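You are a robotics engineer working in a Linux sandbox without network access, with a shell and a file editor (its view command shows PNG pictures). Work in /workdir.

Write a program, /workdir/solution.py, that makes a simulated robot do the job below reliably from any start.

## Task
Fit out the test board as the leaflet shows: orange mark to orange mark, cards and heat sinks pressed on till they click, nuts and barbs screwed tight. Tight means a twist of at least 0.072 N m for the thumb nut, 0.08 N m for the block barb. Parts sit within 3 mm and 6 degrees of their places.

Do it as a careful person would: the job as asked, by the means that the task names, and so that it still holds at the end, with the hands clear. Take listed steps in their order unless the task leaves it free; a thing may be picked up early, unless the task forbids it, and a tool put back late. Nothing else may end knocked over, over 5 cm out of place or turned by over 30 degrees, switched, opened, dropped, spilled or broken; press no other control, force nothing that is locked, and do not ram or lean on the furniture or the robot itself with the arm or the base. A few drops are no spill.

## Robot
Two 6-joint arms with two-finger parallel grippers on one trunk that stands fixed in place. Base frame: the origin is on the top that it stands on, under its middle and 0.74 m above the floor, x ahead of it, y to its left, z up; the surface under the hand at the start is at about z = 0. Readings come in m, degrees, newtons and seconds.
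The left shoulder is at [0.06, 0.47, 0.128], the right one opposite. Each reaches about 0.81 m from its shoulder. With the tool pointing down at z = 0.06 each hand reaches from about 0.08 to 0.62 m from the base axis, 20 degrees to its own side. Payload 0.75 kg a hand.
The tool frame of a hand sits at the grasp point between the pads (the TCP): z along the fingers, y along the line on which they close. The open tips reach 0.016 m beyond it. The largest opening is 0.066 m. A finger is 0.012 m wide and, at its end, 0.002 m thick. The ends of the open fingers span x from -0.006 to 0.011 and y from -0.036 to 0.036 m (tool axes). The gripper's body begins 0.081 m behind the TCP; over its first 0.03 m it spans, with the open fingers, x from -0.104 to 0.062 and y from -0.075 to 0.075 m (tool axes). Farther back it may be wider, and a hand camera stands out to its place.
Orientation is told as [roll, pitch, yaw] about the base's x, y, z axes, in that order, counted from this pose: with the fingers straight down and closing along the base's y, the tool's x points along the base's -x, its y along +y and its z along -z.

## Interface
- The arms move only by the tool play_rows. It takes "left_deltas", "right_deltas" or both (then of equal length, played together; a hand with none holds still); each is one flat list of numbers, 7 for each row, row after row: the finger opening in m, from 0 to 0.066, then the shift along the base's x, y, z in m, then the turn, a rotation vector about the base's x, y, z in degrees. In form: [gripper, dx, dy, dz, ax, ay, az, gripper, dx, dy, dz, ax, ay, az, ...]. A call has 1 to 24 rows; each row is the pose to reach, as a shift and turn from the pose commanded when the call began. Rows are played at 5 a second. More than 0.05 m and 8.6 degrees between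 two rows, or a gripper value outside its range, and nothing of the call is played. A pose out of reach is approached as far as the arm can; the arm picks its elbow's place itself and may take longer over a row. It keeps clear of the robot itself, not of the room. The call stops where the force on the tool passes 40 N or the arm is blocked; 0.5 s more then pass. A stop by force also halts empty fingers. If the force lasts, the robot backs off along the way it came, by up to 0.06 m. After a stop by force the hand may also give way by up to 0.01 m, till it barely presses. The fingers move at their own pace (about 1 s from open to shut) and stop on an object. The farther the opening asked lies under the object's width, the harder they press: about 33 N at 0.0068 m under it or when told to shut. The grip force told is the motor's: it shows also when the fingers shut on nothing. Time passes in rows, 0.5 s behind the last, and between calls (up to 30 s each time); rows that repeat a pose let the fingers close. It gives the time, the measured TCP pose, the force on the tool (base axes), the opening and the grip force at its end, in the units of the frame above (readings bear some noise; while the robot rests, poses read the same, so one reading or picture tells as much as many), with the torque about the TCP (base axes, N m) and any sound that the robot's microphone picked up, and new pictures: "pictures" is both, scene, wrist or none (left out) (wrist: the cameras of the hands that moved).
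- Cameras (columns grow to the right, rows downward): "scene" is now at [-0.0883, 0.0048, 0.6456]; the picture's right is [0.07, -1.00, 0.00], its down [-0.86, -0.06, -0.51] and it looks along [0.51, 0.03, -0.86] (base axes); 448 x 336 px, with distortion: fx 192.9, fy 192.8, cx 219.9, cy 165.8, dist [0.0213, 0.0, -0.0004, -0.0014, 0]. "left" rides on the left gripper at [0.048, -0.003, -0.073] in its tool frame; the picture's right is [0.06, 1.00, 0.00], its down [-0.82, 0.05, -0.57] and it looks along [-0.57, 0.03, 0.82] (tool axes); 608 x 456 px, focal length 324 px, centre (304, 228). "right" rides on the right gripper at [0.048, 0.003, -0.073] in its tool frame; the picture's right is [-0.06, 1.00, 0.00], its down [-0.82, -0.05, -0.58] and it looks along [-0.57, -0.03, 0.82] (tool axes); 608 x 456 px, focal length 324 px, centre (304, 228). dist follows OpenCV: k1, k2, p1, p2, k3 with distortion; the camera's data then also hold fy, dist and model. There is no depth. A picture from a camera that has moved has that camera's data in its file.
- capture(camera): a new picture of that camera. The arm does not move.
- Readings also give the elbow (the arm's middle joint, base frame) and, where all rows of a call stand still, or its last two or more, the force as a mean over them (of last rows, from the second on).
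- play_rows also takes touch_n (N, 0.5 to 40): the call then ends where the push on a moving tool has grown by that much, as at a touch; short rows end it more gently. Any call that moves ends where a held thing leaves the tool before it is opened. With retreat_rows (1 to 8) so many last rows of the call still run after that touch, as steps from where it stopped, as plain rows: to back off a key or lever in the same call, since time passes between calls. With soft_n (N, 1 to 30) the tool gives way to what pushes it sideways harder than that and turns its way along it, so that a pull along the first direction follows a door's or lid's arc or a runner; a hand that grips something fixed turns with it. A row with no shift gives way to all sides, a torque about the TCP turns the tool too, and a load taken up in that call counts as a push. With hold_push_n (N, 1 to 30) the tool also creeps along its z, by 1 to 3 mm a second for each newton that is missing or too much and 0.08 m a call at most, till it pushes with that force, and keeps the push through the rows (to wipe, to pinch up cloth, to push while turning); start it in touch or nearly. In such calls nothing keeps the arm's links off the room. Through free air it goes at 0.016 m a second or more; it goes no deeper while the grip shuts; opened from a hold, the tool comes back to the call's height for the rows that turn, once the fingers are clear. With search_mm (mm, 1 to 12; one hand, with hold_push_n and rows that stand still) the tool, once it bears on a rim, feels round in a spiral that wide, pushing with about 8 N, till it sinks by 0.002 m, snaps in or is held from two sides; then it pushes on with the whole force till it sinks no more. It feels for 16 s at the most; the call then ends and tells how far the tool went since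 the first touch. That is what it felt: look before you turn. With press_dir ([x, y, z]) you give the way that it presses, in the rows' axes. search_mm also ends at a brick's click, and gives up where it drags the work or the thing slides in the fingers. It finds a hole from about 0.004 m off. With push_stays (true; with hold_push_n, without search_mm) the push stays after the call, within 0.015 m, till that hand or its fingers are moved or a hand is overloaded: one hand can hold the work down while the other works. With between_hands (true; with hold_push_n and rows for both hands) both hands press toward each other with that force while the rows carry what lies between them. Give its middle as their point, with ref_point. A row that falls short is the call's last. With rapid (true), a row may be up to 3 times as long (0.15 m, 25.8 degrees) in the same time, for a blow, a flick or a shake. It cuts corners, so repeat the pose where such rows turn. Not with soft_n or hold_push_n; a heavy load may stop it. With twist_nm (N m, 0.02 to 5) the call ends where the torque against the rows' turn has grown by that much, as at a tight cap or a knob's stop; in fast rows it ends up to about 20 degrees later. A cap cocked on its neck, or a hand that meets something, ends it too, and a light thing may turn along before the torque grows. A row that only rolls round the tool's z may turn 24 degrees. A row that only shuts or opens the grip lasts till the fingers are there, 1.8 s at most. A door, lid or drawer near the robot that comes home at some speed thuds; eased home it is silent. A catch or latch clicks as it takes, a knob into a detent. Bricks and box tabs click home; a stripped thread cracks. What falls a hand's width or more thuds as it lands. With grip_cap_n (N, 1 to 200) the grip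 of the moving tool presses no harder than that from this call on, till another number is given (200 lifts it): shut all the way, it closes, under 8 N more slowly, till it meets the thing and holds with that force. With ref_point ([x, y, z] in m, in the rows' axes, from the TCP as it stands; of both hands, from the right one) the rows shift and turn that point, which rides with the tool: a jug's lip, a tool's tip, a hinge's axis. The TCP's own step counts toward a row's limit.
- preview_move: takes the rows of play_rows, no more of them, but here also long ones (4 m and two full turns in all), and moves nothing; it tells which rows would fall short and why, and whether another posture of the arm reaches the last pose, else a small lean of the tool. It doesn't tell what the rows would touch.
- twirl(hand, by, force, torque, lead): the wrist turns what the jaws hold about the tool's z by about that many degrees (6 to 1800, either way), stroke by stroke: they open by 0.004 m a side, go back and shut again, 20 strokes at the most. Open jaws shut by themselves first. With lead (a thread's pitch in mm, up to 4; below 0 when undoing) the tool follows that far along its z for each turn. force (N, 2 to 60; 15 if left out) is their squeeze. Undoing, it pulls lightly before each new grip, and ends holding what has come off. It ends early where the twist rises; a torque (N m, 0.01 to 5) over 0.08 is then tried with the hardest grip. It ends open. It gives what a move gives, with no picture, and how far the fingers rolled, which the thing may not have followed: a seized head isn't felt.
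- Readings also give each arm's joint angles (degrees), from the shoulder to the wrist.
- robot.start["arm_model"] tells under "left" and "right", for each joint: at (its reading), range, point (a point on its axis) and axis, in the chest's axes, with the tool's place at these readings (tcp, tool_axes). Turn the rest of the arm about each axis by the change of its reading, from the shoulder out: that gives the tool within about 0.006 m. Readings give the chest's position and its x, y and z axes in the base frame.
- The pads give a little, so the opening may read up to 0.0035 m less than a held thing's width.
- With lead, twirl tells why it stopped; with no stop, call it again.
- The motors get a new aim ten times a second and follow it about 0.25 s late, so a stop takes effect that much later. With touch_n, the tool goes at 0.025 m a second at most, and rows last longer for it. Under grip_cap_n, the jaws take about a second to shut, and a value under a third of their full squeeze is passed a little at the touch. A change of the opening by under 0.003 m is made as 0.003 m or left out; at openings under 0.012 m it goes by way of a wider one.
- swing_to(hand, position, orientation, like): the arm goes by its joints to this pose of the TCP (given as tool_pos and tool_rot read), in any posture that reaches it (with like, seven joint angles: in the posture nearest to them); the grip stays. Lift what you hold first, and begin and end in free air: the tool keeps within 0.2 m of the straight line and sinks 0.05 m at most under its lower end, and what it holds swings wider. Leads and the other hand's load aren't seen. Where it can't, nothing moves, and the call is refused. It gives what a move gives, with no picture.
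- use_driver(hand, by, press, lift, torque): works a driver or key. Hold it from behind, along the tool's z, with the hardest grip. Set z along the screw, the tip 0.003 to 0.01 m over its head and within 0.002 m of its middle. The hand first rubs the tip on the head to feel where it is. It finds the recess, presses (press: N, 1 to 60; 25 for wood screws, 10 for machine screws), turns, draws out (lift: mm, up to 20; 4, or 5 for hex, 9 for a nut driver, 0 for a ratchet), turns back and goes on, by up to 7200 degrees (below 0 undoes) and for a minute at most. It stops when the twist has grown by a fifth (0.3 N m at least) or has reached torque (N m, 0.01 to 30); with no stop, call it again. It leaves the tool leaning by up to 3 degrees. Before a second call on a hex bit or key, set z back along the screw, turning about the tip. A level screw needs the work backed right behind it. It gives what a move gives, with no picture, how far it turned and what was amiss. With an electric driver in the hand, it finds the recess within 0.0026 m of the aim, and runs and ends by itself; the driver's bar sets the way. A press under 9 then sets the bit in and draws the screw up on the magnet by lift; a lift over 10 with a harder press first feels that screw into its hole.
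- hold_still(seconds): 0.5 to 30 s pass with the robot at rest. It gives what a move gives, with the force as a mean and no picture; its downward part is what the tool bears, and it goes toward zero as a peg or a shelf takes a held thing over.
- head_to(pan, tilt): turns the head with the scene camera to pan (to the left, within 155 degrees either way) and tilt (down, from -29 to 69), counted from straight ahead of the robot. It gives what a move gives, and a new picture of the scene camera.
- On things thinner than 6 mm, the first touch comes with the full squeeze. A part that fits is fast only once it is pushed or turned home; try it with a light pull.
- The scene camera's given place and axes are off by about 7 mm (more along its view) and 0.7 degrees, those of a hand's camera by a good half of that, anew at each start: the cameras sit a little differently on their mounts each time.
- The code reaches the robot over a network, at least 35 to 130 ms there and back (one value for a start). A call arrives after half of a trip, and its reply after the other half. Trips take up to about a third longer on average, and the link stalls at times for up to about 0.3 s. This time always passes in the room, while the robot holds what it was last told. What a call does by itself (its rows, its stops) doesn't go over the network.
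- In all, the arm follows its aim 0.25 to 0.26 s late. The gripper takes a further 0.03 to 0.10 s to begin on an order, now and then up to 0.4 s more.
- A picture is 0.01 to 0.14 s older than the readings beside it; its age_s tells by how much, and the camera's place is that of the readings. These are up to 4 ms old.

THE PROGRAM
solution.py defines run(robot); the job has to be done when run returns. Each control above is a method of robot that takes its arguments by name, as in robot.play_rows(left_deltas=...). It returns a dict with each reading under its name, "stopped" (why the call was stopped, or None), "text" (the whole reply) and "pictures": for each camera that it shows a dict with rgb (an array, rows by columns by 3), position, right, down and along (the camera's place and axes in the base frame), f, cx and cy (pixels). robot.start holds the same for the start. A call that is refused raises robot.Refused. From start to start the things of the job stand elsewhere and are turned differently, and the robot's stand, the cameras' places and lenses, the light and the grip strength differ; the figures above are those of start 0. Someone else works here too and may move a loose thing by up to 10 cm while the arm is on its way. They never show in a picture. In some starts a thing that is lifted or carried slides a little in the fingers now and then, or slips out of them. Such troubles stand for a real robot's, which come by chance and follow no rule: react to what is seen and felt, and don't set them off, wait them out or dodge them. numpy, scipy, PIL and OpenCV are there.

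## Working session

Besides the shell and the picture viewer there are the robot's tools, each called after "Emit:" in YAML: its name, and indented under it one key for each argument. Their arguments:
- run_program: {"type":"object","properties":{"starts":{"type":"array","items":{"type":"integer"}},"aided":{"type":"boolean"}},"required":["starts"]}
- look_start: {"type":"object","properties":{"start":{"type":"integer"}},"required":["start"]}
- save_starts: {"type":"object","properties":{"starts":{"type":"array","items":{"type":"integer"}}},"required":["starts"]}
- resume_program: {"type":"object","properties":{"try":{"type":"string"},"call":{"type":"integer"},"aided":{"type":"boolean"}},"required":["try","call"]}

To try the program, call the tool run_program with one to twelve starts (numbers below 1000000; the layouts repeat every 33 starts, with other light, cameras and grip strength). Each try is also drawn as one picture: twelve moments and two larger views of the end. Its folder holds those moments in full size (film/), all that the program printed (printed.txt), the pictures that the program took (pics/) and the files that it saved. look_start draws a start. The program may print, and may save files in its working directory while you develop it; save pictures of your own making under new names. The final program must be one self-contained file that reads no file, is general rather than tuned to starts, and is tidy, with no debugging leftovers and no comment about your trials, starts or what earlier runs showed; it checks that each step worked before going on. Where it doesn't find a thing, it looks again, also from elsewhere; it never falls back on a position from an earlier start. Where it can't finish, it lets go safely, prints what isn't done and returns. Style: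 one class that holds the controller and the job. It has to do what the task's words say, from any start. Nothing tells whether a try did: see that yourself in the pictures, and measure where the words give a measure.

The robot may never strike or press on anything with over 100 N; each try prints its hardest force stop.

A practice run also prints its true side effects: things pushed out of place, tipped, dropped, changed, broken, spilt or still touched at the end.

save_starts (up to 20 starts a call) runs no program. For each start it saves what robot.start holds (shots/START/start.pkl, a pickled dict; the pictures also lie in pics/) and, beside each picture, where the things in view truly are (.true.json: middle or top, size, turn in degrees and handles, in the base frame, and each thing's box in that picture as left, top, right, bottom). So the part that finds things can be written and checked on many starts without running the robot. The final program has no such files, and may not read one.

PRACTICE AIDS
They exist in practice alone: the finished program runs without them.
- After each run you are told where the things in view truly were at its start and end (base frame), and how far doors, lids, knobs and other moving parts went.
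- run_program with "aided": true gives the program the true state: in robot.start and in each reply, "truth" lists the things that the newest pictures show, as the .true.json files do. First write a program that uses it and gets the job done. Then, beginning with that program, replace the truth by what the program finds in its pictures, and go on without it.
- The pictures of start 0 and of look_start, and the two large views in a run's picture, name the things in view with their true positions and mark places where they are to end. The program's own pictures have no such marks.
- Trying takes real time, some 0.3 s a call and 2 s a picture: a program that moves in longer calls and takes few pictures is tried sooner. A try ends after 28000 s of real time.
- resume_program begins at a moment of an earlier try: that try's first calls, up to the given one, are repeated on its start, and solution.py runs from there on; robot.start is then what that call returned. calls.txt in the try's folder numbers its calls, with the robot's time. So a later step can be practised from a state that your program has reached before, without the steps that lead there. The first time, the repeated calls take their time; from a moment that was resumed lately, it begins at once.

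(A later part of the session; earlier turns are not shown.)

```bash
cd /workdir; cmp solution.py final_B.py && echo same; wc -l solution.py; awk 'length>120' solution.py | wc -l; ls runs | tail -15; grep -n -i -E "start [0-9]|trial|debug|earlier run|truth" solution.py | head
```

```text
same
2739 solution.py
64
034_start90
034_start92
034_start94
034_start96
035_start231
035_start237
035_start239
035_start242
035_start244
035_start246
035_start247
035_start250
035_start254
035_start256
036_start254
802:        trials = grid(np.arange(-10, 10.1, 1.25) * DEG, np.arange(0.86, 1.15, 0.02))
804:        middle, trials = np.median(spots, 0), grid([0], [1])
807:    for angle, scale in trials:
837:    trial, tree = Record(**vars(view)), cKDTree(PADS)
848:            miss = pixels[used] - project(trial, points)[0]
849:            slope = -pixel_slopes(trial, points, trial.pose[:3, 3])
852:            right = np.einsum('n,nai,na->i', weight, slope, miss) + leeway @ gap(view.pose, trial.pose)
853:            trial.pose = nudged(trial.pose, np.linalg.solve(normal, right))
854:        laid = on_level(trial, pixels, BOARD_TOP)[:, :2]
857:    return trial.pose, np.linalg.inv(normal)
```

```bash
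cd /workdir; sed -n 1,420p solution.py
```

```text
"""Fits out the test board with two arms.

Lengths are in mm and angles in radians unless a name says otherwise. The world frame has the
board's axes (x away from the robot, y to its left, z up) and its origin on the table top, under
the middle of the processor socket. A frame is a 4 x 4 matrix.
"""
import contextlib
import itertools
from types import SimpleNamespace as Record

import cv2
import numpy as np
from scipy.spatial import ConvexHull, cKDTree
from scipy.spatial.transform import Rotation

cv2.setNumThreads(1)

# ------------------------------------------------------------------------------------ geometry

X, Y, Z = np.eye(3)
DEG = np.pi / 180


def unit(v):
    v = np.asarray(v, float)
    return v / np.maximum(np.linalg.norm(v, axis=-1, keepdims=True), 1e-12)


def length(v):
    return np.linalg.norm(v, axis=-1)


def frame(p=(0, 0, 0), axes=np.eye(3)):
    """The frame(s) with origin p and the given axes as columns."""
    p, axes = np.asarray(p, float), np.asarray(axes, float)
    T = np.zeros(np.broadcast_shapes(p.shape[:-1], axes.shape[:-2]) + (4, 4))
    T[..., :3, :3], T[..., :3, 3], T[..., 3, 3] = axes, p, 1
    return T


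def turn(vector):
    """The frame(s) turned by a rotation vector."""
    v = np.asarray(vector, float)
    return frame(axes=Rotation.from_rotvec(v.reshape(-1, 3)).as_matrix().reshape(v.shape + (3,)))


def about(axis, angle):
    return turn(np.multiply.outer(angle, axis))


def turn_of(T):
    return Rotation.from_matrix(T[..., :3, :3]).as_rotvec()


def invert(T):
    axes = np.swapaxes(T[..., :3, :3], -1, -2)
    return frame(-(axes @ T[..., :3, 3:])[..., 0], axes)


def carry(T, points):
    """Points (n x 3) taken through one frame or many."""
    return points @ np.swapaxes(T[..., :3, :3], -1, -2) + T[..., None, :3, 3]


def nudged(T, step):
    """T shifted by step[:3] and turned about its own origin by step[3:], in the outer axes."""
    return frame(T[..., :3, 3] + step[..., :3], turn(step[..., 3:])[..., :3, :3] @ T[..., :3, :3])


def gap(goal, T):
    """The step that nudges T onto goal."""
    return np.concatenate([goal[..., :3, 3] - T[..., :3, 3], turn_of(goal @ invert(T))], -1)


def raised(T, height):
    return frame(height * Z) @ T


def backed(T, distance):
    return T @ frame(-distance * Z)


def facing(z, y, p=(0, 0, 0)):
    """The frame(s) at p with the given z axis, and a y axis as near to y as can be."""
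    z = unit(z)
    x = unit(np.cross(y, z))
    z = np.broadcast_to(z, x.shape)
    return frame(p, np.stack([x, np.cross(z, x), z], -1))


def grid(*axes):
    return np.stack(np.meshgrid(*axes, indexing='ij'), -1).reshape(-1, len(axes)).astype(float)


# ------------------------------------------------------------------------------------ the arms

UPPER_ARM, ELBOW_SET, FOREARM, HAND = np.hypot(59.55, 300), np.arctan2(59.55, 300), 300.0, 199.7
SHOULDERS = {'left': (59.9, 470, 128), 'right': (59.9, -470, 128)}
MOUNTS = {'left': frame((47.7, -2.85, -72.1)) @ turn(np.radians((-28.07, -26.43, 83.64))),
          'right': frame((47.7, 2.85, -73.6)) @ turn(np.radians((-26.86, -28.51, 90.21)))}
DOWN = frame(axes=np.diag([-1.0, 1.0, -1.0]))
JOINT_AXES = np.array([Z, Y, Y, Z, Y, Z])
LINKS = np.array([0 * Z, 0 * Z, (59.55, 0, 300), FOREARM * Z, 0 * Z, HAND * Z])
JOINT_RANGE = {'left': np.radians([(-75.5, -95, 19, -110, 14, -168), (62, 68, 160, 110, 122, 168)]),
               'right': np.radians([(-62, -95, 19, -110, 14, -168), (75.5, 68, 160, 110, 122, 168)])}
SAG, FRICTION = np.radians([0, 1.43, 0.55, 0.45, 0.2, 0]), np.radians([0.15, 0.22, 0.17, 0.1, 0.14, 0.12])
JITTER = np.radians([0.1, 0.14, 0.2, 0.14, 0.18, 0.19])
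STIFFNESS = np.array([200, 550, 550, 110, 250, 50]) * 1000.0  # N mm for a radian
# What is unknown about an arm: joint offsets, sag of four joints, shoulder frame, hand length, camera mount.
ARM_SPREAD = np.r_[[3 * DEG] * 6, [0.3 * DEG] * 4, 25, 25, 2, 0.3 * DEG, 0.3 * DEG, 0.1 * DEG,
                   1, [3] * 3, [0.7 * DEG] * 3]


def link_frames(q):
    """The frames behind the six joints, from the shoulder; the last is the tool's."""
    steps = turn(np.asarray(q)[..., None] * JOINT_AXES)
    steps[..., :3, 3] = LINKS
    for j in range(1, 6):
        steps[..., j, :, :] = steps[..., j - 1, :, :] @ steps[..., j, :, :]
    return steps


def forward(q):
    return link_frames(q)[..., 5, :, :]


def shoulder_and_elbow(radius, height):
    cosine = (radius ** 2 + height ** 2 - UPPER_ARM ** 2 - FOREARM ** 2) / (2 * UPPER_ARM * FOREARM)
    bend = np.arccos(np.clip(cosine, -1, 1))
    lift = np.arctan2(FOREARM * np.sin(bend), UPPER_ARM + FOREARM * np.cos(bend))
    return np.arctan2(radius, height) - lift - ELBOW_SET, bend + ELBOW_SET


def inverse(T):
    """Joint angles for tool frames; out of reach, the elbow comes out stretched beyond its range."""
    x, y, z = np.moveaxis(T[..., :3, 3] - HAND * T[..., :3, 2], -1, 0)
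    waist = np.arctan2(y, x)
    shoulder, elbow = shoulder_and_elbow(np.hypot(x, y), z)
    M = about(Y, -shoulder - elbow) @ about(Z, -waist) @ T
    return np.stack([waist, shoulder, elbow, np.arctan2(M[..., 1, 2], M[..., 0, 2]),
                     np.arccos(np.clip(M[..., 2, 2], -1, 1)), np.arctan2(M[..., 2, 1], -M[..., 2, 0])], -1)


def to_cylinder(q):
    """Coordinates in which a straight way keeps the hand's height and lean and the joints' ranges."""
    upper, fore = q[1] + ELBOW_SET, q[1] + q[2]
    return np.array([q[0], UPPER_ARM * np.sin(upper) + FOREARM * np.sin(fore),
                     UPPER_ARM * np.cos(upper) + FOREARM * np.cos(fore), q[3], fore + q[4], q[5]])


def from_cylinder(c):
    shoulder, elbow = shoulder_and_elbow(c[..., 1], c[..., 2])
    return np.stack([c[..., 0], shoulder, elbow, c[..., 3], c[..., 4] - shoulder - elbow, c[..., 5]], -1)


def jacobian(q, point=None):
    """How a point that rides on the tool shifts and turns with each joint (6 x 6)."""
    links = link_frames(q)
    axes = np.einsum('jab,jb->ja', links[:, :3, :3], JOINT_AXES)
    point = links[5, :3, 3] if point is None else point
    return np.hstack([np.cross(axes, point - links[:, :3, 3]), axes]).T


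def weight_moments(q):
    """The arm's weight on the shoulder, elbow, forearm roll and wrist pitch, each about 1 at most."""
    upper, fore = np.sin(q[..., 1] + ELBOW_SET), np.sin(q[..., 1] + q[..., 2])
    level = np.cos(q[..., 1] + q[..., 2])
    pitch = fore * np.cos(q[..., 3]) * np.cos(q[..., 4]) + level * np.sin(q[..., 4])
    return np.stack([0.6 * upper + 0.4 * fore, fore, -fore * np.sin(q[..., 3]) * np.sin(q[..., 4]), pitch], -1)


def dead_band(q):
    """How far the joints' aims may lie from their readings without moving them: the middle and half the width."""
    sag = SAG * np.r_[0, weight_moments(q), 0]
    return -sag, FRICTION + 0.53 * np.abs(sag)


def joint_errors(arm, q):
    errors = np.zeros_like(q) + arm.errors[:6]
    errors[..., 1:5] += arm.errors[6:10] * weight_moments(q)
    return errors


def shoulder_frame(arm):
    return nudged(arm.shoulder, arm.errors[10:16])


def mount_frame(arm):
    return nudged(MOUNTS[arm.name], arm.errors[17:23])


def true_tool(arm, q):
    """Where the tool truly is in the world when the joints read q."""
    return true_links(arm, q)[2]


def true_links(arm, q):
    """The frames of the upper arm, the forearm and the tool."""
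    links = shoulder_frame(arm) @ link_frames(q + joint_errors(arm, q))
    return links[..., 1, :, :], links[..., 2, :, :], backed(links[..., 5, :, :], -arm.errors[16])


def joints_for(arm, T):
    """What the joints read when the tool is truly at T."""
    q = inverse(invert(shoulder_frame(arm)) @ backed(T, arm.errors[16]))
    return q - joint_errors(arm, q - arm.errors[:6])


def within_range(arm, q, margin=0.0):
    low, high = JOINT_RANGE[arm.name]
    return ((q > low + margin) & (q < high - margin)).all(-1)


def camera_model(arm, q):
    """The hand camera's true frame, and its derivative by the arm's unknown errors (6 x 23)."""
    base, true_q = shoulder_frame(arm), q + joint_errors(arm, q)
    tool = true_tool(arm, q)
    camera = tool @ mount_frame(arm)
    joints = np.kron(np.eye(2), base[:3, :3]) @ jacobian(true_q, (invert(base) @ camera)[:3, 3])
    stand = np.eye(6)
    stand[:3, 3:] = np.cross(np.eye(3), camera[:3, 3] - base[:3, 3]).T
    return camera, np.hstack([joints, joints[:, 1:5] * weight_moments(q), stand,
                              np.r_[tool[:3, 2], 0, 0, 0][:, None], np.kron(np.eye(2), tool[:3, :3])])


def refit_arm(arm):
    """Fits the arm's errors to all its sightings of the board and of its own fingers."""
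    for _ in range(3):
        normal, right = np.diag(ARM_SPREAD ** -2.0), -arm.errors / ARM_SPREAD ** 2
        for q, seen, weight in arm.sightings:
            if q is None:
                miss, slope = gap(seen, mount_frame(arm)), np.eye(23)[17:]
            else:
                camera, slope = camera_model(arm, q)
                miss = gap(seen, camera)
            trust = 1 / np.sqrt(1 + miss @ weight @ miss / 20)
            normal += trust * slope.T @ weight @ slope
            right += trust * slope.T @ weight @ miss
        step = np.linalg.solve(normal, right)
        arm.errors, arm.doubt = arm.errors + step, np.linalg.inv(normal)
        if np.abs(step / ARM_SPREAD).max() < 0.01:
            break


# ------------------------------------------------------------------------------------ solids

COLOURS = (None, 'grey', 'dark', 'blue', 'green', 'gold', 'orange', 'red')


def solid(corners, colour=None, seen=True):
    """A convex solid. seen: how much its edges count in a picture."""
    return Record(corners=np.asarray(corners, float), colour=colour, seen=seen, normal=None)


def span(size):
    return (-size / 2, size / 2) if np.isscalar(size) else size


def box(x, y, z, colour=None, seen=True):
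    """Each side is a range, or a length about zero."""
    return solid(grid(span(x), span(y), span(z)), colour, seen)


def circle(diameter, z, at=(0, 0)):
    angles = np.linspace(0, 2 * np.pi, 12 if diameter < 8 else 16 if diameter < 15 else 24, endpoint=False)
    radius = diameter / (1 + np.cos(angles[1] / 2))
    return np.c_[at[0] + radius * np.cos(angles), at[1] + radius * np.sin(angles), np.full(len(angles), z)]


def drum(diameter, z, at=(0, 0), colour=None, seen=True):
    return solid(np.vstack([circle(diameter, z[0], at), circle(diameter, z[1], at)]), colour, seen)


def mark(corners, normal, colour=None):
    """A flat outline on a surface: a print, or the mouth of a hole."""
    return Record(corners=np.asarray(corners, float), colour=colour, seen=True, normal=np.asarray(normal, float))


def patch(x, y, z, normal=Z, colour=None):
    (x0, x1), (y0, y1) = span(x), span(y)
    return mark([(x0, y0, z), (x1, y0, z), (x1, y1, z), (x0, y1, z)], normal, colour)


def ring(diameter, hole, z, at=(0, 0), colour=None, seen=True):
    return [drum(diameter, z, at, colour, seen), mark(circle(hole, z[1], at), Z), mark(circle(hole, z[0], at), -Z)]


def rounded_box(x, y, z, radius, colour=None):
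    middles = grid(span(x - 2 * radius), span(y - 2 * radius))
    return solid(np.vstack([circle(2 * radius, height, at) for at in middles for height in z]), colour)


def placed(T, pieces):
    return [Record(corners=carry(T, piece.corners), colour=piece.colour, seen=piece.seen,
                   normal=None if piece.normal is None else T[:3, :3] @ piece.normal) for piece in pieces]


def hull_of(piece):
    """The planes, the edges (two ends, two normals) and the triangles (corners, normal) of a piece."""
    corners = piece.corners
    if piece.normal is not None:
        sides = [(a, b, piece.normal, piece.normal) for a, b in zip(corners, np.roll(corners, 1, 0))]
        return np.zeros((0, 4)), sides, [(a, b, corners.mean(0), normal) for a, b, normal, _ in sides]
    hull = ConvexHull(corners)
    normals, edges = hull.equations[:, :3], []
    for i, (triangle, neighbours) in enumerate(zip(hull.simplices, hull.neighbors)):
        edges += [(*corners[np.delete(triangle, k)], normals[i], normals[j])
                  for k, j in enumerate(neighbours) if j > i and normals[i] @ normals[j] < 0.9999]
    faces = [(*corners[triangle], normal) for triangle, normal in zip(hull.simplices, normals)]
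    return np.unique(hull.equations.round(5), axis=0), edges, faces


def build(pieces, step=2.0):
    """A model: its solids' planes, points along its edges, and points on its faces with their colours."""
    planes, edges, skin, random = [], [], [], np.random.default_rng(0)
    for piece in pieces:
        own, sides, faces = hull_of(piece)
        planes += [own] if len(own) else []
        for a, b, left, right in sides if piece.seen else ():
            count = max(1, round(length(b - a) / step))
            rounded = piece.normal is None and left @ right > 0.8
            edges += [np.r_[a + (b - a) * (k + 0.5) / count, unit(b - a), left, right, rounded,
                            piece.seen * length(b - a) / count] for k in range(count)]
        for a, b, c, normal in faces:
            share = random.dirichlet((1, 1, 1), int(length(np.cross(b - a, c - a)) / 2 / step ** 2 + random.random()))
            skin += [np.r_[point, normal, COLOURS.index(piece.colour)] for point in share @ [a, b, c]]
    model = Record(pieces=pieces, planes=np.vstack(planes), firsts=np.cumsum([0] + [len(own) for own in planes])[:-1],
                   corners=np.vstack([piece.corners for piece in pieces if piece.normal is None]))
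    edges, skin = np.reshape(edges, (-1, 14)), np.reshape(skin, (-1, 7))
    left, right = 0.2 * edges[:, 6:9], 0.2 * edges[:, 9:12]
    sharp = length(left - right)[:, None] > 0.2
    model.edges = edges[np.all([distance_to(model, edges[:, :3] + beside) > 0 for beside in (
        left + right, left + right - 2 * sharp * right, left + right - 2 * sharp * left)], 0)]
    model.skin = skin[distance_to(model, skin[:, :3] + 0.2 * skin[:, 3:6]) > 0]
    return model


def distance_to(model, points):
    """About how far the points lie outside the model; below zero, inside."""
    heights = points @ model.planes[:, :3].T + model.planes[:, 3]
    return np.maximum.reduceat(heights, model.firsts, axis=-1).min(-1)


def hidden_by(model, eye, points):
    """Which points the model hides from the eye (all in the model's frame)."""
    at_eye = model.planes[:, :3] @ eye + model.planes[:, 3] + 0.1
    at_point = points @ model.planes[:, :3].T + model.planes[:, 3] + 0.1
    crossing = at_eye / np.where(np.abs(at_eye - at_point) < 1e-9, -1e-9, at_eye - at_point)
    entering = at_eye > at_point + 1e-9
    enter = np.maximum.reduceat(np.where(entering, crossing, 0), model.firsts, axis=1)
    leave = np.minimum.reduceat(np.where(entering, 1, crossing), model.firsts, axis=1)
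    return (enter < leave).any(1)


# ------------------------------------------------------------------------------------ the board and the room

BOARD_TOP = 14.8
# x, y of the solder pads in the board's print; the cameras find their place by them.
PADS = np.array("""
-78.6 -101.8 -79.5 -98.4 -79.5 -95.9 -76.0 -26.3 -79.7 7.6 -77.5 16.5 -78.3 55.8 -76.0 63.7 -76.6 66.1 -73.6 -88.6
-72.1 -72.4 -72.1 -69.6 -73.3 -57.1 -65.2 -45.5 -65.2 -39.6 -66.2 -32.2 -72.8 63.9 -71.0 68.1 -59.7 -96.0 -62.7 -89.5
-58.6 -73.0 -55.9 -73.0 -64.2 -61.8 -55.4 -56.1 -63.0 -26.7 -56.5 -22.5 -59.5 -15.4 -56.3 8.4 -52.0 -90.7 -46.2 -60.2
-51.4 -45.4 -48.8 -40.7 -46.4 -17.8 -51.8 31.3 -48.3 33.9 -51.2 66.9 -41.4 -116.6 -37.4 -110.1 -38.9 -92.4 -43.2 -92.4
-42.8 -58.4 -36.2 -39.6 -42.7 -34.7 -43.0 -28.9 -35.7 -28.9 -35.6 -21.4 -40.4 -20.5 -37.4 -14.7 -42.7 4.0 -42.1 23.3
-41.8 28.9 -36.7 39.3 -36.9 64.0 -43.3 67.0 -37.3 89.5 -32.2 -69.1 -29.6 -69.1 -28.3 -55.2 -25.7 -55.2 -31.2 -45.1
-30.9 -39.6 -30.8 -5.5 -28.5 -2.9 -31.3 -2.9 -26.7 1.0 -28.0 16.5 -26.9 48.2 -29.3 66.4 -19.6 -117.4 -22.2 -117.4
-18.7 -66.4 -20.9 -59.5 -18.0 -43.6 -17.6 -38.7 -15.6 31.6 -19.9 50.5 -21.8 52.4 -24.4 52.5 -19.5 66.0 -12.5 -71.9
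-14.5 -65.5 -14.6 -59.2 -8.4 -59.1 -10.8 -54.3 -7.7 -41.7 -9.4 -40.0 -10.5 -23.4 -9.7 25.8 -10.9 31.4 -9.8 54.5 -11.5
59.0 -14.5 63.4 -12.8 69.7 -3.8 -109.7 -3.6 -94.3 -1.3 -90.5 -3.7 -73.1 -0.6 -69.2 1.3 -33.5 4.0 -33.5 2.7 -29.8 -4.9
35.0 3.6 44.0 2.6 91.1 -3.0 91.1 5.7 -117.2 5.7 -69.4 13.2 -30.4 14.6 -23.9 8.5 -23.4 6.4 23.5 14.2 36.5 9.8 41.0 7.0
51.1 7.0 53.6 24.5 -59.7 24.2 -48.9 17.9 -34.8 23.8 -24.3 23.7 49.0 19.8 50.0 19.8 52.7 18.9 59.7 21.6 59.7 32.4 -97.1
26.7 -68.5 28.0 -35.9 34.1 -34.4 26.4 -24.3 34.5 17.7 33.1 35.1 31.0 41.3 34.4 63.6 31.5 69.6 31.4 72.3 38.6 -119.5
36.8 -34.4 40.9 -8.7 38.8 -3.1 38.7 -0.4 42.6 0.6 42.9 24.6 41.5 29.4 41.5 32.1 36.3 36.1 39.7 40.7 36.2 41.4 40.7
43.7 41.5 89.5 51.3 -117.8 53.2 -89.8 53.2 -87.1 47.3 -86.9 54.6 -72.7 48.0 -66.1 50.7 -66.1 48.7 13.2 49.0 31.3 46.4
31.3 51.0 35.5 53.9 64.4 50.1 89.1 57.2 -88.6 64.0 -70.2 59.5 -61.7 64.4 -61.6 56.9 -48.7 63.7 -31.0 56.1 -30.8 55.6
-26.0 55.8 -23.4 63.6 -23.2 59.8 1.9 64.4 4.2 63.9 33.4 63.9 36.0 57.8 65.0 57.7 69.4 62.2 73.5 64.8 97.2 69.5 -58.1
70.1 -45.9 67.4 -45.9 72.6 -34.9 72.6 -32.4 70.3 63.5 68.6 92.8 82.2 -98.1 81.4 -65.6 79.4 -31.2 80.2 32.4 80.2 35.0
78.9 62.6 76.6 92.8 89.0 -102.9 86.6 -31.4 89.4 -25.6 94.7 -24.8 93.2 -0.6 88.9 4.5 89.0 6.9 85.7 9.8 101.9 -79.3
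102.0 -76.4 98.4 -25.5 95.8 -0.6 98.9 1.5 104.2 8.6 95.5 86.3 98.0 89.6 98.0 92.1 113.1 -100.8 111.6 -86.9 114.3 -61.6
112.6 -31.5 112.6 -28.8 108.2 -27.8 110.3 -22.1 107.6 -22.1 110.0 8.6 110.0 14.4 106.0 69.1 112.3 71.3 112.4 77.1
110.4 104.7 121.2 -65.5 121.5 -25.3 116.8 -4.3 119.2 9.7 116.6 9.8 121.1 13.8 119.6 24.0 115.7 30.3 119.9 31.3 115.7
33.0 122.3 41.3 116.7 41.6 118.7 57.8 118.8 60.5 118.1 71.3 118.1 77.1 126.3 -94.2 129.7 -88.9 133.5 -70.7 128.2 -62.2
133.0 -56.5 130.8 -53.7 131.8 -43.3 125.6 22.8 125.4 30.3 127.1 37.2 132.7 64.3 125.6 72.6 131.2 73.9 129.6 86.1 132.3
86.1 125.5 105.2 136.0 -101.7 142.4 -82.5 137.8 77.5 141.8 84.0 143.4 91.3 139.0 107.7
""".split(), float).reshape(-1, 2)
STUDS, MEMORY_ROWS = grid((44, -44), (40, -40)), (78, -78, 102, -102)
POSTS = [(92, 85), (92, 5), (92, -27), (92, -69), (-68, 29), (-68, -29)]
RACK_ROWS = (187, 219, 251, 283)


def slot(half):
    """A card slot along x, with a tower at each end."""
    return [box(2 * half, 8.4, (14, 21.7)), box((-half, 9 - half), 8.4, (14, 29.7)),
            box((half - 9, half), 8.4, (14, 29.7))]


def trough(outer, inner, floor, top):
    """A block with a groove; outer and inner are each a range in x and one in y."""
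    (x0, x1), (y0, y1), (a0, a1), (b0, b1) = *outer, *inner
    return [box(*outer, (0, floor), seen=False), box((x0, a0), (y0, y1), (0, top)), box((a1, x1), (y0, y1), (0, top)),
            box((x0, x1), (y0, b0), (0, top)), box((x0, x1), (b1, y1), (0, top))]


BOARD = build([
    box((-92, 156), 268, (0, 5)), box((-82, 146), 244, (5, BOARD_TOP)), box(51.4, 44, (14, 17.8)),
    box((82, 102), (12, 78), (14, 16.5)), box((77, 107), (-63, -33), (14, 16.5)), box((-74, -62), 44, (14, 16.5)),
    box((82, 122), (107, 118), (14, 27)), box((82, 136), (-119, -106), (14, 29)),
    *[drum(4, (14, 23.5), at) for at in POSTS], *[drum(8, (14, 26.8), at) for at in STUDS],
    *[drum(4, (14, 53.7), at) for at in STUDS], *placed(frame((134, 10, 0)) @ about(Z, np.pi / 2), slot(48.8)),
    *[piece for y in MEMORY_ROWS for piece in placed(frame(y * Y), slot(73))]], 3)
PCB = build(BOARD.pieces[1:], 200)
STORES = build([
    *[piece for y in RACK_ROWS for piece in trough(((-88, 72), (y - 16, y + 16)), ((-76, 60), (y - 4, y + 4)), 4, 18)],
    *trough(((105, 149), (172, 348)), ((116, 134), (184, 336)), 4, 28),
    box((-85, 59), (-348, -172), (0, 4)), box((-73, -49), (-221, -195), (0, 14)),
    *[drum(3.4, (0, 10), at) for at in grid((-13, 27), (-197, -239, -281, -323))],
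    *[piece for y in (-272, -318) for piece in ring(22, 14.2, (0, 10), (-58, y))]], 3)
RACK = build([box((-88, 72), (171, 299), (0, 18)), box((105, 149), (172, 348), (0, 28))], 200)
ROOM = build([box((-460, 440), (630, 640), (0, 3000)), box((432, 440), (-760, 640), (0, 3000)),
              box((-88, 160), (-760, -450), (0, 22)), box((-75, 145), (-760, -470), (0, 105)),
```

```bash
cd /workdir; awk '{print length}' solution.py | sort -n | uniq -c | tail -20; grep -n -E "^class |^def |^    def " solution.py | wc -l; grep -n -E "^class " solution.py; ls dev | head -100; ls src
```

```text
     10 112
     12 113
     14 114
     22 115
     22 116
     16 117
     25 118
      7 119
     11 120
      8 121
     12 122
      4 123
     11 124
      5 125
     10 126
      5 127
      3 128
      4 129
      1 130
      1 133
242
1231:class Setback(Exception):
1238:class Job:
__pycache__
b1.py
bmap1.py
bmap2.py
bmap3.py
bmap4.py
bmap5.py
build.py
cal1.py
cal2.py
cmp12.py
d1.py
d2.py
d3.py
d4.py
d5.py
d6.py
d7.py
e1.py
e10.py
e11.py
e12.py
e13.py
e14.py
e15.py
e16.py
e17.py
e18.py
e19.py
e2.py
e20.py
e21.py
e22.py
e23.py
e24.py
e25.py
e3.py
e4.py
e5.py
e6.py
e7.py
e8.py
e9.py
ed.py
ex.py
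fin.py
final.py
fit_block_barb.pkl
fit_graphics_card.pkl
fit_long_heat_sink.pkl
fit_mounting_spring.pkl
fit_narrow_heat_sink.pkl
fit_processor.pkl
fit_square_heat_sink.pkl
fit_thumb_nut.pkl
fit_water_block.pkl
g1.py
g2.py
g3.py
g4.py
g5.py
g6.py
hit.py
job.py
kin.py
lag1.py
lag10.py
lag11.py
lag2.py
lag3.py
lag4.py
lag5.py
lag6.py
lag7.py
lag8.py
lag9.py
lay.py
lg.sh
lib0.py
lint.py
m1.py
m10.py
m11.py
m12.py
m13.py
m14.py
m15.py
m2.py
m3.py
m4.py
m5.py
m6.py
m7.py
m8.py
m9.py
mv.py
p1.py
p2.py
places.pkl
pm.py
10_geometry.py
15_solids.py
20_pads.py
22_room.py
24_parts.py
30_camera.py
35_fit.py
40_search.py
60_robot.py
70_find.py
75_plan.py
80_handle.py
85_fit.py
```

```bash
cd /workdir; sed -n 1228,1660p solution.py
```

```text
STOP_COST = 3.0


class Setback(Exception):
    """A step did not work out; the text says how."""


FAULTS = (Setback, ArithmeticError, LookupError, ValueError)  # A reckoning that comes to nothing is a setback, too.


class Job:
    """The controller of both arms and the job that they do."""

    def __init__(self, robot):
        self.robot = robot
        self.random = np.random.default_rng(0)
        self.arms = [Record(name=name, shoulder=frame(place), errors=np.zeros(23), doubt=np.diag(ARM_SPREAD ** 2),
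                            sightings=[], bias=np.zeros(6), opening=66.0, load=None, stray=np.zeros(6))
                     for name, place in SHOULDERS.items()]
        self.base, self.parts, self.leaflet = np.eye(4), [], None
        self.fixed, self.maps, self.blanks, self.written_off = None, {}, [], {}
        self.missed_at, self.sought, self.mishaps = None, None, []
        self.clock, self.clicked, self.halt = 0.0, False, None
        self.read(robot.start)
        for arm in self.arms:
            arm.aim, arm.adrift = arm.q, True

    # -------------------------------------------------------------------------- readings and rows

    def call(self, control, **arguments):
        try:
            reply = getattr(self.robot, control)(**arguments)
        except self.robot.Refused as refusal:
            raise Setback(f'{control} was refused ({refusal})') from None
        self.read(reply)
        heard = ' '.join(line for line in reply['text'].splitlines() if 'heard' in line)
        self.clicked = 'snap' in heard or 'click' in heard or self.clicked and 'pop' not in heard
        return reply

    def report(self, text):
        print(f'{self.clock:6.0f} s  {text}', flush=True)

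    def read(self, reply):
        self.clock = reply.get('t', self.clock)
        for arm in self.arms:
            if f'{arm.name}_tool_pos' in reply:
                axes = Rotation.from_euler('xyz', reply[f'{arm.name}_tool_rot'], degrees=True).as_matrix()
                place = 1000 * np.array(reply[f'{arm.name}_tool_pos']) - SHOULDERS[arm.name]
                arm.q = inverse(frame(place, axes) @ DOWN)
                arm.width = 1000 * reply[f'{arm.name}_grip_width']
                arm.force = np.array(reply[f'{arm.name}_force'])
                arm.angles = list(reply[f'{arm.name}_joint angles'])

    def tool(self, arm):
        """Where the tool is, by the arm's model and by what the last picture from near here made of it."""
        return nudged(true_tool(arm, arm.q), arm.stray)

    def play(self, arm, rows, opening=None, touches=False, **options):
        """Plays rows of joint readings to reach. Tells whether the call ran to its end.

        A joint that is to move is led by the dead band of its friction. One that is to stay is aimed at the middle
        of that band, where its motor's jitter does not stir it.
        touches: the tool may be held up short of the last row, and then goes on bearing on what it has met."""
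        if arm.adrift:
            self.anchor(arm)
        arm.opening = arm.opening if opening is None else float(np.clip(opening, 0, 66))
        start, anchor, idle, aims = arm.q, arm.q, np.full(6, 2), []
        lead = arm.aim - start - dead_band(start)[0] - arm.bias
        for q in rows:
            middle, half = dead_band(q)
            moving = np.abs(q - anchor) > 0.02 * DEG
            idle = np.where(moving, 0, idle + 1)
            lead = np.where(moving, np.sign(q - anchor) * half, lead * (touches | (idle < 2)))
            anchor = np.where(moving, q, anchor)
            aims.append(q + middle + arm.bias + lead)
        tools = forward(np.array([arm.aim, *aims]))
        steps, strides = gap(tools[1:], tools[0]), gap(tools[1:], tools[:-1])
        if length(strides[:, :3]).max() > 48 or length(strides[:, 3:]).max() > 8.2 * DEG:
            options['rapid'] = True
        deltas = np.c_[np.full(len(aims), arm.opening / 1000), steps[:, :3] / 1000, steps[:, 3:] / DEG]
        reply = self.call('play_rows', **{f'{arm.name}_deltas': deltas.ravel().tolist()}, pictures='none', **options)
        arm.aim, self.halt = aims[-1], reply['stopped'] or 'out of reach' in reply['text'] and 'a pose is out of reach'
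        if self.halt:
            for each in self.arms:
                each.aim, each.adrift = each.q, True
            return False
        if not touches:
            arm.bias += 0.2 * (anchor != start) * np.clip(rows[-1] - arm.q, -0.5 * DEG, 0.5 * DEG)
        return True

    def anchor(self, arm):
        """Commands the arm's present pose outright, so that the rows' origin is known exactly again."""
        aim = arm.q + dead_band(arm.q)[0]
        tool = frame(SHOULDERS[arm.name]) @ forward(aim) @ DOWN
        with contextlib.suppress(Setback):
            self.call('swing_to', hand=arm.name, position=(tool[:3, 3] / 1000).tolist(), like=arm.angles,
                      orientation=Rotation.from_matrix(tool[:3, :3]).as_euler('xyz', degrees=True).tolist())
            arm.aim, arm.adrift = aim, False

    def follow(self, arm, way, speed=60.0, opening=None, rest=0, **options):
        """Moves along a way of joint readings at up to speed mm a row, easing off at its end.

        The more weight the shoulder bears, the slower it turns, above all when it lifts a large part."""
        way = np.vstack([arm.q, way])
        tools = forward(way)
        steps = gap(tools[1:], tools[:-1])
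        strides = np.diff(way, axis=0) / DEG
        heavy = (strides[:, 1] < 0) & (arm.load is not None and arm.load.kind.radius > 50)
        pace = np.maximum(9.5 - (7 + 2.3 * heavy) * np.abs(weight_moments(way[1:])[:, 0]), 0.6)
        cost = np.max([length(steps[:, :3]) / speed, length(steps[:, 3:]) / (min(speed / 3.5, 19) * DEG),
                       np.abs(strides[:, 1]) / pace, np.abs(strides[:, 2]) / 10], 0)
        clock = np.r_[0, np.cumsum(cost + 1e-9)]
        times = np.linspace(0, clock[-1], int(np.ceil(clock[-1] + 0.3)) + 1)[1:]
        if clock[-1] * speed > 40:
            times = np.r_[times[:-1] * (1 - 0.2 / len(times)), clock[-1] - 0.2 * times[0], clock[-1]]
        rows = np.stack([np.interp(np.r_[times, [clock[-1]] * rest], clock, joint) for joint in way.T], -1)
        return all(self.play(arm, part, opening, **options) for part in np.array_split(rows, -(-len(rows) // 24)))

    def straight_way(self, arm, start, goal):
        step = gap(goal, start)
        count = int(max(length(step[:3]) / 6, length(step[3:]) / (4 * DEG))) + 2
        return joints_for(arm, nudged(start, np.linspace(0, 1, count)[1:, None] * step - arm.stray))

    def arc_way(self, start, goal):
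        a, b = to_cylinder(start), to_cylinder(goal)
        count = int(np.max(np.abs(b - a) / (1.5 * DEG, 12, 12, 4 * DEG, 4 * DEG, 6 * DEG))) + 2
        return from_cylinder(np.linspace(a, b, count)[1:])

    def slide(self, arm, *goals, speed=20.0, **options):
        """Takes the tool straight to each of the goals in turn."""
        way = [self.straight_way(arm, start, goal) for start, goal in zip((self.tool(arm), *goals), goals)]
        if not self.follow(arm, np.vstack(way), speed, **options):
            raise Setback(self.halt)

    def settle(self, arm, goal, point, leeway, tries=5):
        """Brings a point that rides on the tool (a frame in its axes) to where it is with the tool at the goal.

        leeway: how far it may stay off, along and about the three axes. Each try stirs the joints as little as it can."""
        for _ in range(tries):
            place = self.tool(arm) @ point
            miss = gap(goal @ point, place) / leeway
            if length(miss) < 1:
                return
            base = shoulder_frame(arm)
            slopes = np.kron(np.eye(2), base[:3, :3]) @ jacobian(
                arm.q + joint_errors(arm, arm.q), (invert(base) @ place)[:3, 3]) / leeway[:, None]
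            choices = slopes * grid(*[(0, 1)] * 6)[1:, None]
            effort = 0.01 * (slopes ** 2).sum(0) + 0.2 / (2 * DEG) ** 2
            steps = np.linalg.solve(choices.transpose(0, 2, 1) @ choices + np.diag(effort), (miss @ choices)[..., None])[..., 0]
            left = ((miss - steps @ slopes.T) ** 2).sum(1) + steps ** 2 @ effort + 0.4 * ((choices * JITTER) ** 2).sum((1, 2))
            step = steps[np.argmin(left)]
            if not self.play(arm, [arm.q + step / max(np.abs(step).max() / (4 * DEG), 1)] * 3):
                raise Setback(self.halt)

    def set_fingers(self, arm, opening, **options):
        return self.play(arm, [arm.q], opening, True, **options)

    def relax(self, arm):
        """Takes the push off the tool."""
        self.play(arm, [arm.q] * 2)

    # -------------------------------------------------------------------------- room to move

    def furnish(self, floor=0, slack=0):
        """Maps what stands fixed. floor: the height of what may lie unseen; slack: the doubt in the arms' places."""
        self.fixed, self.maps = np.zeros(MAP_SHAPE, np.int16), {}
        for model, T in self.furniture():
            heap(self.fixed, model, T)
        self.fixed = cv2.dilate(np.maximum(self.fixed, 10 * floor), np.ones((2 * slack + 1,) * 2, np.uint8)) + 10 * slack

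    def furniture(self):
        return [(BOARD, UPRIGHT), (STORES, UPRIGHT), (ROOM, UPRIGHT), (MAST, self.base),
                *[(ARM_FOOT, arm.shoulder) for arm in self.arms],
                (LEAFLET_ROOM, UPRIGHT) if self.leaflet is None else (LEAFLET, self.leaflet)]

    def resting(self, ignored=None):
        return [(part.kind.model, part.pose) for part in self.parts
                if part is not ignored and all(part is not arm.load for arm in self.arms)]

    def heights(self, ignored=None):
        """The height maps, one for each margin, of all that stands fixed and of the parts at rest."""
        bodies = self.resting(ignored)
        key = b''.join(T.tobytes() for _, T in bodies)
        if key not in self.maps:
            heights = self.fixed.copy()
            for model, T in bodies:
                heap(heights, model, T)
            self.maps = dict([*self.maps.items()][-1:] + [(key, with_margins(heights))])
        return self.maps[key]

    def other(self, arm):
        return self.arms[arm is self.arms[0]]

    def free_arms(self):
        return [arm for arm in self.arms if arm.load is None]

    def bodies(self, arm, q=None, opening=None):
        upper, fore, tool = true_links(arm, arm.q if q is None else q)
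        return hand_bodies(tool, arm.width if opening is None else opening) + [(FORE, fore), (UPPER, upper)]

    def is_free(self, arm, q, level=0, opening=None, ignored=None, alone=False):
        """Whether the arm is in range and clear at each row of q, by the margin of that level at least.

        From level 1 on, what the hand holds counts too. alone: as if the other arm were not there."""
        free, level = within_range(arm, q), np.broadcast_to(level, len(q))
        free[free] = off_own_body(arm, q[free]) > np.minimum(4 * level[free] - 3, 5)
        points, least = hand_points(arm.width if opening is None else opening)
        if arm.load is not None and arm.load is not ignored:
            held = carry(arm.grip, arm.load.kind.outline)
            points, least = np.vstack([points, held]), np.r_[least, np.full(len(held), -1)]
        maps, count, other = self.heights(ignored), len(points), self.other(arm)
        neighbours = self.bodies(other)
        if other.load is not None and other.load is not ignored:
            neighbours.append((other.load.kind.model, self.tool(other) @ other.grip))
        for rows in np.array_split(np.flatnonzero(free), free.sum() // 600 + 1) if free.any() else ():
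            upper, fore, tool = np.float32(true_links(arm, q[rows]))
            wanted = level[rows, None]
            places = np.hstack([carry(T, np.float32(own))
                                for T, own in ((tool, points), (fore, FORE_POINTS), (upper, UPPER_POINTS))])
            levels = np.hstack([np.maximum(wanted, least), np.tile(np.clip(wanted, 2, 3), places.shape[1] - count)])
            hit = 10 * places[..., 2] < maps.take(levels * maps[0].size + cell_of(places))
            hit[:, :count] &= (wanted > 0) | (least >= 0)
            clear = ~hit.any(1)
            if not alone:
                clear[clear] = ~touching(places[clear], np.take(MARGINS, np.maximum(levels[clear], 2)), neighbours).any(1)
            free[rows] = clear
        return free

    def route(self, arm, goal, tries=120):
        """A clear way of joint readings to the goal, or None. The margins grow with the distance from its ends."""
        ends = np.array([to_cylinder(arm.q), to_cylinder(goal)])
        tools = true_tool(arm, np.array([arm.q, goal]))
        for k in range(tries):
            size = min(k / 40, 1) * self.random.uniform(0.3, 1)
            bends = ends + size * (self.random.normal(size=(2, 6)) * (0.25, 70, 50, 0.2, 0.2, 0.5) + (0, -30, 170, 0, 0, 0))
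            bends[:, 3:5] += size * self.random.random() * ((0, np.pi) - ends[:, 3:5])
            bends[:, 1] = np.minimum(bends[:, 1], np.sqrt(np.maximum(600 ** 2 - bends[:, 2] ** 2, 0)))
            stops = [arm.q, *(from_cylinder(bends) if k else []), goal]
            way = np.vstack([self.arc_way(a, b) for a, b in zip(stops, stops[1:])])
            marks = carry(true_tool(arm, way), HAND_MARKS)[:, None] - carry(tools, HAND_MARKS)
            away = length(marks).mean(-1)
            level = np.minimum(np.digitize(away.min(1), (12, 28, 55, 100)), 4 - 3 * k // tries)
            excused = (away[:, 0] < 8) | ((away[:, 0] < 40) & ~within_range(arm, way) & within_range(arm, way, -3 * DEG))
            if (self.is_free(arm, way, level) | excused).all():
                return way
        return None

    def travel(self, arm, goal, **options):
        """Goes to the joint readings by a clear way; the other arm makes room if it has to."""
        other = self.other(arm)
        if other.load is None and length(true_tool(arm, goal)[:2, 3] - self.tool(other)[:2, 3]) < 380:
            self.park(other)
        way, arm.stray = self.route(arm, goal), np.zeros(6)
        if way is None and other.load is None and self.park(other):
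            way = self.route(arm, goal)
        if way is None:
            raise Setback(f'no clear way for the {arm.name} arm')
        if not self.follow(arm, way, 50 if arm.load is None else 36, **options):
            raise Setback(self.halt)

    def parking(self, arm, outward):
        side = 1 if arm.name == 'left' else -1
        return from_cylinder(np.array([side * outward * DEG, 230, 300, 0, np.pi, 0]))

    def park(self, arm):
        """Takes the arm out of the other's way. Tells whether it moved."""
        places = np.array([self.parking(arm, outward) for outward in (25, 15, 5, -5)])
        if np.abs(places - arm.q).max(1).min() < 5 * DEG and self.is_free(arm, arm.q[None], 3)[0]:
            return False
        for goal in places[self.is_free(arm, places, 3)]:
            way = self.route(arm, goal)
            if way is not None:
                return self.follow(arm, way, 50)
        return False

    # -------------------------------------------------------------------------- pictures and calibration

    def shoot(self, camera):
        picture = self.call('capture', camera=camera)['pictures'][camera]
        pose = facing(picture['along'], picture['down'], 1000 * np.array(picture['position']))
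        return Record(rgb=np.ascontiguousarray(picture['rgb'], np.uint8), pose=pose, f=picture['f'],
                      centre=np.array([picture['cx'], picture['cy']]) - 0.5)

    def look(self, arm):
        """A picture of the hand's camera. Where it shows the board, the arm's model learns from it."""
        view = self.shoot(arm.name)
        view.arm, view.width, view.cover = arm, arm.width, self.bodies(self.other(arm))
        view.q = inverse(frame(-np.array(SHOULDERS[arm.name])) @ view.pose @ invert(MOUNTS[arm.name]))
        view.pose, slope = camera_model(arm, view.q)
        spread = np.sqrt(np.diag(slope @ arm.doubt @ slope.T))
        slack = float(np.clip(np.ceil(3 * (length(spread[:2]) + 250 * length(spread[3:]))), 7, 60))
        pixels, depth = project(view, np.c_[PADS, np.full(len(PADS), BOARD_TOP)])
        seen = ((pixels > 0) & (pixels < view.rgb.shape[1::-1])).all(1) & (depth > 0) & (depth < 380)
        view.fix, guess = None, view.pose
        for _ in range(0 if seen.sum() < 25 else 1 if slack < 12 else 7):
            view.fix = view.fix or locate_by_pads(view, slack)
            view.pose = nudged(guess, slope @ np.linalg.cholesky(arm.doubt) @ self.random.normal(size=23))
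        if view.fix:
            arm.sightings.append((view.q, view.fix[0], np.linalg.inv(view.fix[1] + doubt_of(0.15, 0.03))))
            refit_arm(arm)
        self.place_view(view)
        arm.stray = gap(view.tool, true_tool(arm, view.q))
        return view

    def place_view(self, view):
        """Sets where a picture was taken, by the arm's model and by the pads that it shows."""
        view.pose = camera_model(view.arm, view.q)[0]
        if view.fix:
            own, model = np.linalg.inv(view.fix[1]), np.linalg.inv(doubt_of(0.3, 0.06))
            view.pose = nudged(view.pose, np.linalg.solve(own + model, own @ gap(view.fix[0], view.pose)))
        view.tool = view.pose @ invert(mount_frame(view.arm))
        view.blockers = hand_bodies(view.tool, view.width)[:2] + self.bodies(view.arm, view.q)[3:] + view.cover
        return view

    def set_base(self, base):
        for arm in self.arms:
            shoulder = base @ frame(SHOULDERS[arm.name])
            if arm.sightings:
                arm.errors[10:13] -= gap(shoulder, arm.shoulder)[:3]
            arm.shoulder = shoulder
        self.base = base

    def find_board(self):
        """Sets the world frame roughly, by the green board in the scene camera's picture."""
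        for arm in self.arms:
            self.follow(arm, self.arc_way(arm.q, self.parking(arm, 0)), 50)
        for pan in (0, 20, -20):
            self.call('head_to', pan=pan, tilt=58)
            view = self.shoot('scene')
            top = from_above(view, view.rgb, (50, -350), (110, 190), 4, BOARD_TOP)
            green = cv2.morphologyEx(is_green(top).astype(np.uint8), cv2.MORPH_OPEN, np.ones((2, 2)))
            green = cv2.morphologyEx(green, cv2.MORPH_CLOSE, np.ones((7, 7)))
            share = cv2.blur(green.astype(np.float32), (61, 57), borderType=cv2.BORDER_CONSTANT)
            if share.max() > 0.35:
                middle = np.argwhere(share > 0.97 * share.max()).mean(0) * 4 + (50, -350)
                return self.set_base(frame((32 - middle[0], -middle[1], 0)))
        raise Setback('the board is not in sight')

    def camera_at(self, arm, spots, slant, distances, count, row=110):
        """Joint readings of random views that show the spots above the fingers, from up to that slant."""
        draw = self.random.uniform
        sight = unit(np.c_[draw(-slant, slant, (count, 2)), -np.ones(count)])
        eyes = facing(sight, about(Z, draw(-np.pi, np.pi, count))[:, :3, 1], spots - draw(*distances, (count, 1)) * sight)
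        mount = mount_frame(arm)
        return joints_for(arm, eyes @ invert(facing(mount[:3, :3] @ (0, row - 228, 324), Y, mount[:3, 3])))

    def reaches(self, arm, q):
        """Takes the open hand there. Tells whether a way led there."""
        try:
            self.travel(arm, q, rest=2)
        except Setback:
            return False
        if arm.width < 64:
            self.set_fingers(arm, 66)
        return True

    def visit(self, arm, q):
        return self.look(arm) if self.reaches(arm, q) else None

    def calibrate(self, arm):
        """Looks at the board from the places that tell most about the arm's errors. Gives the pictures."""
        spots = np.c_[self.random.uniform((-30, -80), (80, 80), (2500, 2)), np.full(2500, BOARD_TOP)]
        q = self.camera_at(arm, spots, 0.9, (215, 310), 2500, 120)
        q = q[within_range(arm, q, 4 * DEG) & self.is_free(arm, q, 2)][:150]
        slopes = np.array([camera_model(arm, row)[1] for row in q]) / np.r_[[0.3] * 3, [0.06 * DEG] * 3][:, None]
        views = []
        while len(arm.sightings) < 8:
            if len(views) > 20 or not len(q):
                raise Setback(f'the {arm.name} camera cannot make out the board')
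            gain = np.linalg.slogdet(np.eye(6) + slopes @ arm.doubt @ slopes.transpose(0, 2, 1))[1]
            best = np.argmax(gain - 0.5 * np.abs(q - arm.q).max(1))
            views.append(self.visit(arm, q[best]))
            q, slopes = np.delete(q, best, 0), np.delete(slopes, best, 0)
        self.set_base(frame(arm.errors[10:13] * (1, 1, 0)) @ self.base)
        self.park(arm)
        self.find_fingers(arm)
        return [view for view in views if view]

    def find_fingers(self, arm):
        """Learns where the camera sits on the hand, from the fingers' outlines at three openings."""
        mount, sights = mount_frame(arm), []
        for opening in (20, 42, 66):
            self.follow(arm, [arm.q], opening=opening, rest=3)
            view = self.shoot(arm.name)
            view.pose = mount
            sights += [(build(placed(frame(side * arm.width / 2 * Y), FINGER_LINES[side].pieces)), view, ())
                       for side in (-1, 1)]
        fits = [fit_edges(sights, frame(dz * Z), doubt_of((0.6, 0.6, 3), (0.2, 0.2, 1)), UPRIGHT, (6, 3, 2))
                for dz in (-4, 0, 4)]
        tool, doubt, share = max(fits, key=lambda fit: fit[2])
        lever = np.eye(6)
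        lever[:3, 3:] = np.cross(np.eye(3), mount[:3, 3]).T
        if share > 0.25:
            weight = np.linalg.inv(lever @ (doubt + doubt_of(0.25, 0.25)) @ lever.T)
            arm.sightings.append((None, invert(tool) @ mount, weight))
            refit_arm(arm)

    def shown(self, view, spots, heights):
        """Which spots on the table a picture shows from near enough and past all that stands in the way."""
        rays = view.pose[:3, 3] - spots
        seen = (length(rays) < 430) & (rays[:, 2] > 0.62 * length(rays)) & (project(view, spots)[1] > 0)
        pixels = np.clip(project(view, spots)[0], 0, np.array(view.open.shape[::-1]) - 1).astype(int)
        seen &= view.open[pixels[:, 1], pixels[:, 0]]
        line = spots[seen] + rays[seen] * np.array([0.03, 0.06, 0.12, 0.2, 0.35, 0.6])[:, None, None]
        seen[seen] = (line[..., 2] > height_at(heights, line)).all(0)
        return seen

    def survey(self, views, region, times):
        """Adds pictures till all of the region has been seen that many times, as far as the arms get to see it."""
        heights, spots = self.ground(), grid(*[np.arange(low, high, 22) for low, high in region.T])
        spots = np.c_[spots, height_at(heights, spots) + 6]
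        spots = spots[spots[:, 2] < 36]

        def tally(view):
            view.open = ~outline_mask(view, view.blockers, 10)
            view.open[:10] = view.open[380:] = view.open[:, :10] = view.open[:, -10:] = False
            return self.shown(view, spots, heights)

        counts = sum(map(tally, views), np.zeros(len(spots)))
        for arm in sorted(self.free_arms(), key=lambda arm: not views or views[-1].arm is not arm):
            q = self.camera_at(arm, self.random.choice(spots, 2500), 0.45, (270, 330), 2500, 100)
            q = q[within_range(arm, q, 2 * DEG) & self.is_free(arm, q, 3, 66, alone=True)][:300]
            mount = mount_frame(arm)
            blank = Record(rgb=np.zeros((456, 608)), f=324.0, centre=np.array([304, 228]), pose=mount,
                           blockers=hand_bodies(UPRIGHT, 66)[:2])
            tally(blank)
            sights = np.array([self.shown(Record(**{**vars(blank), 'pose': pose}), spots, heights)
                               for pose in true_tool(arm, q) @ mount]).reshape(len(q), len(spots))
            own = length(spots - arm.shoulder[:3, 3]) < length(spots - self.other(arm).shoulder[:3, 3]) + 60
            while len(q):
                gains = sights @ (np.maximum(times - counts, 0) ** 2 * own) / times
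                best = np.argmax(gains * (1 - 0.08 * np.abs(q - arm.q).max(1)))
                if gains[best] < 0.006 * len(spots) + 1:
```

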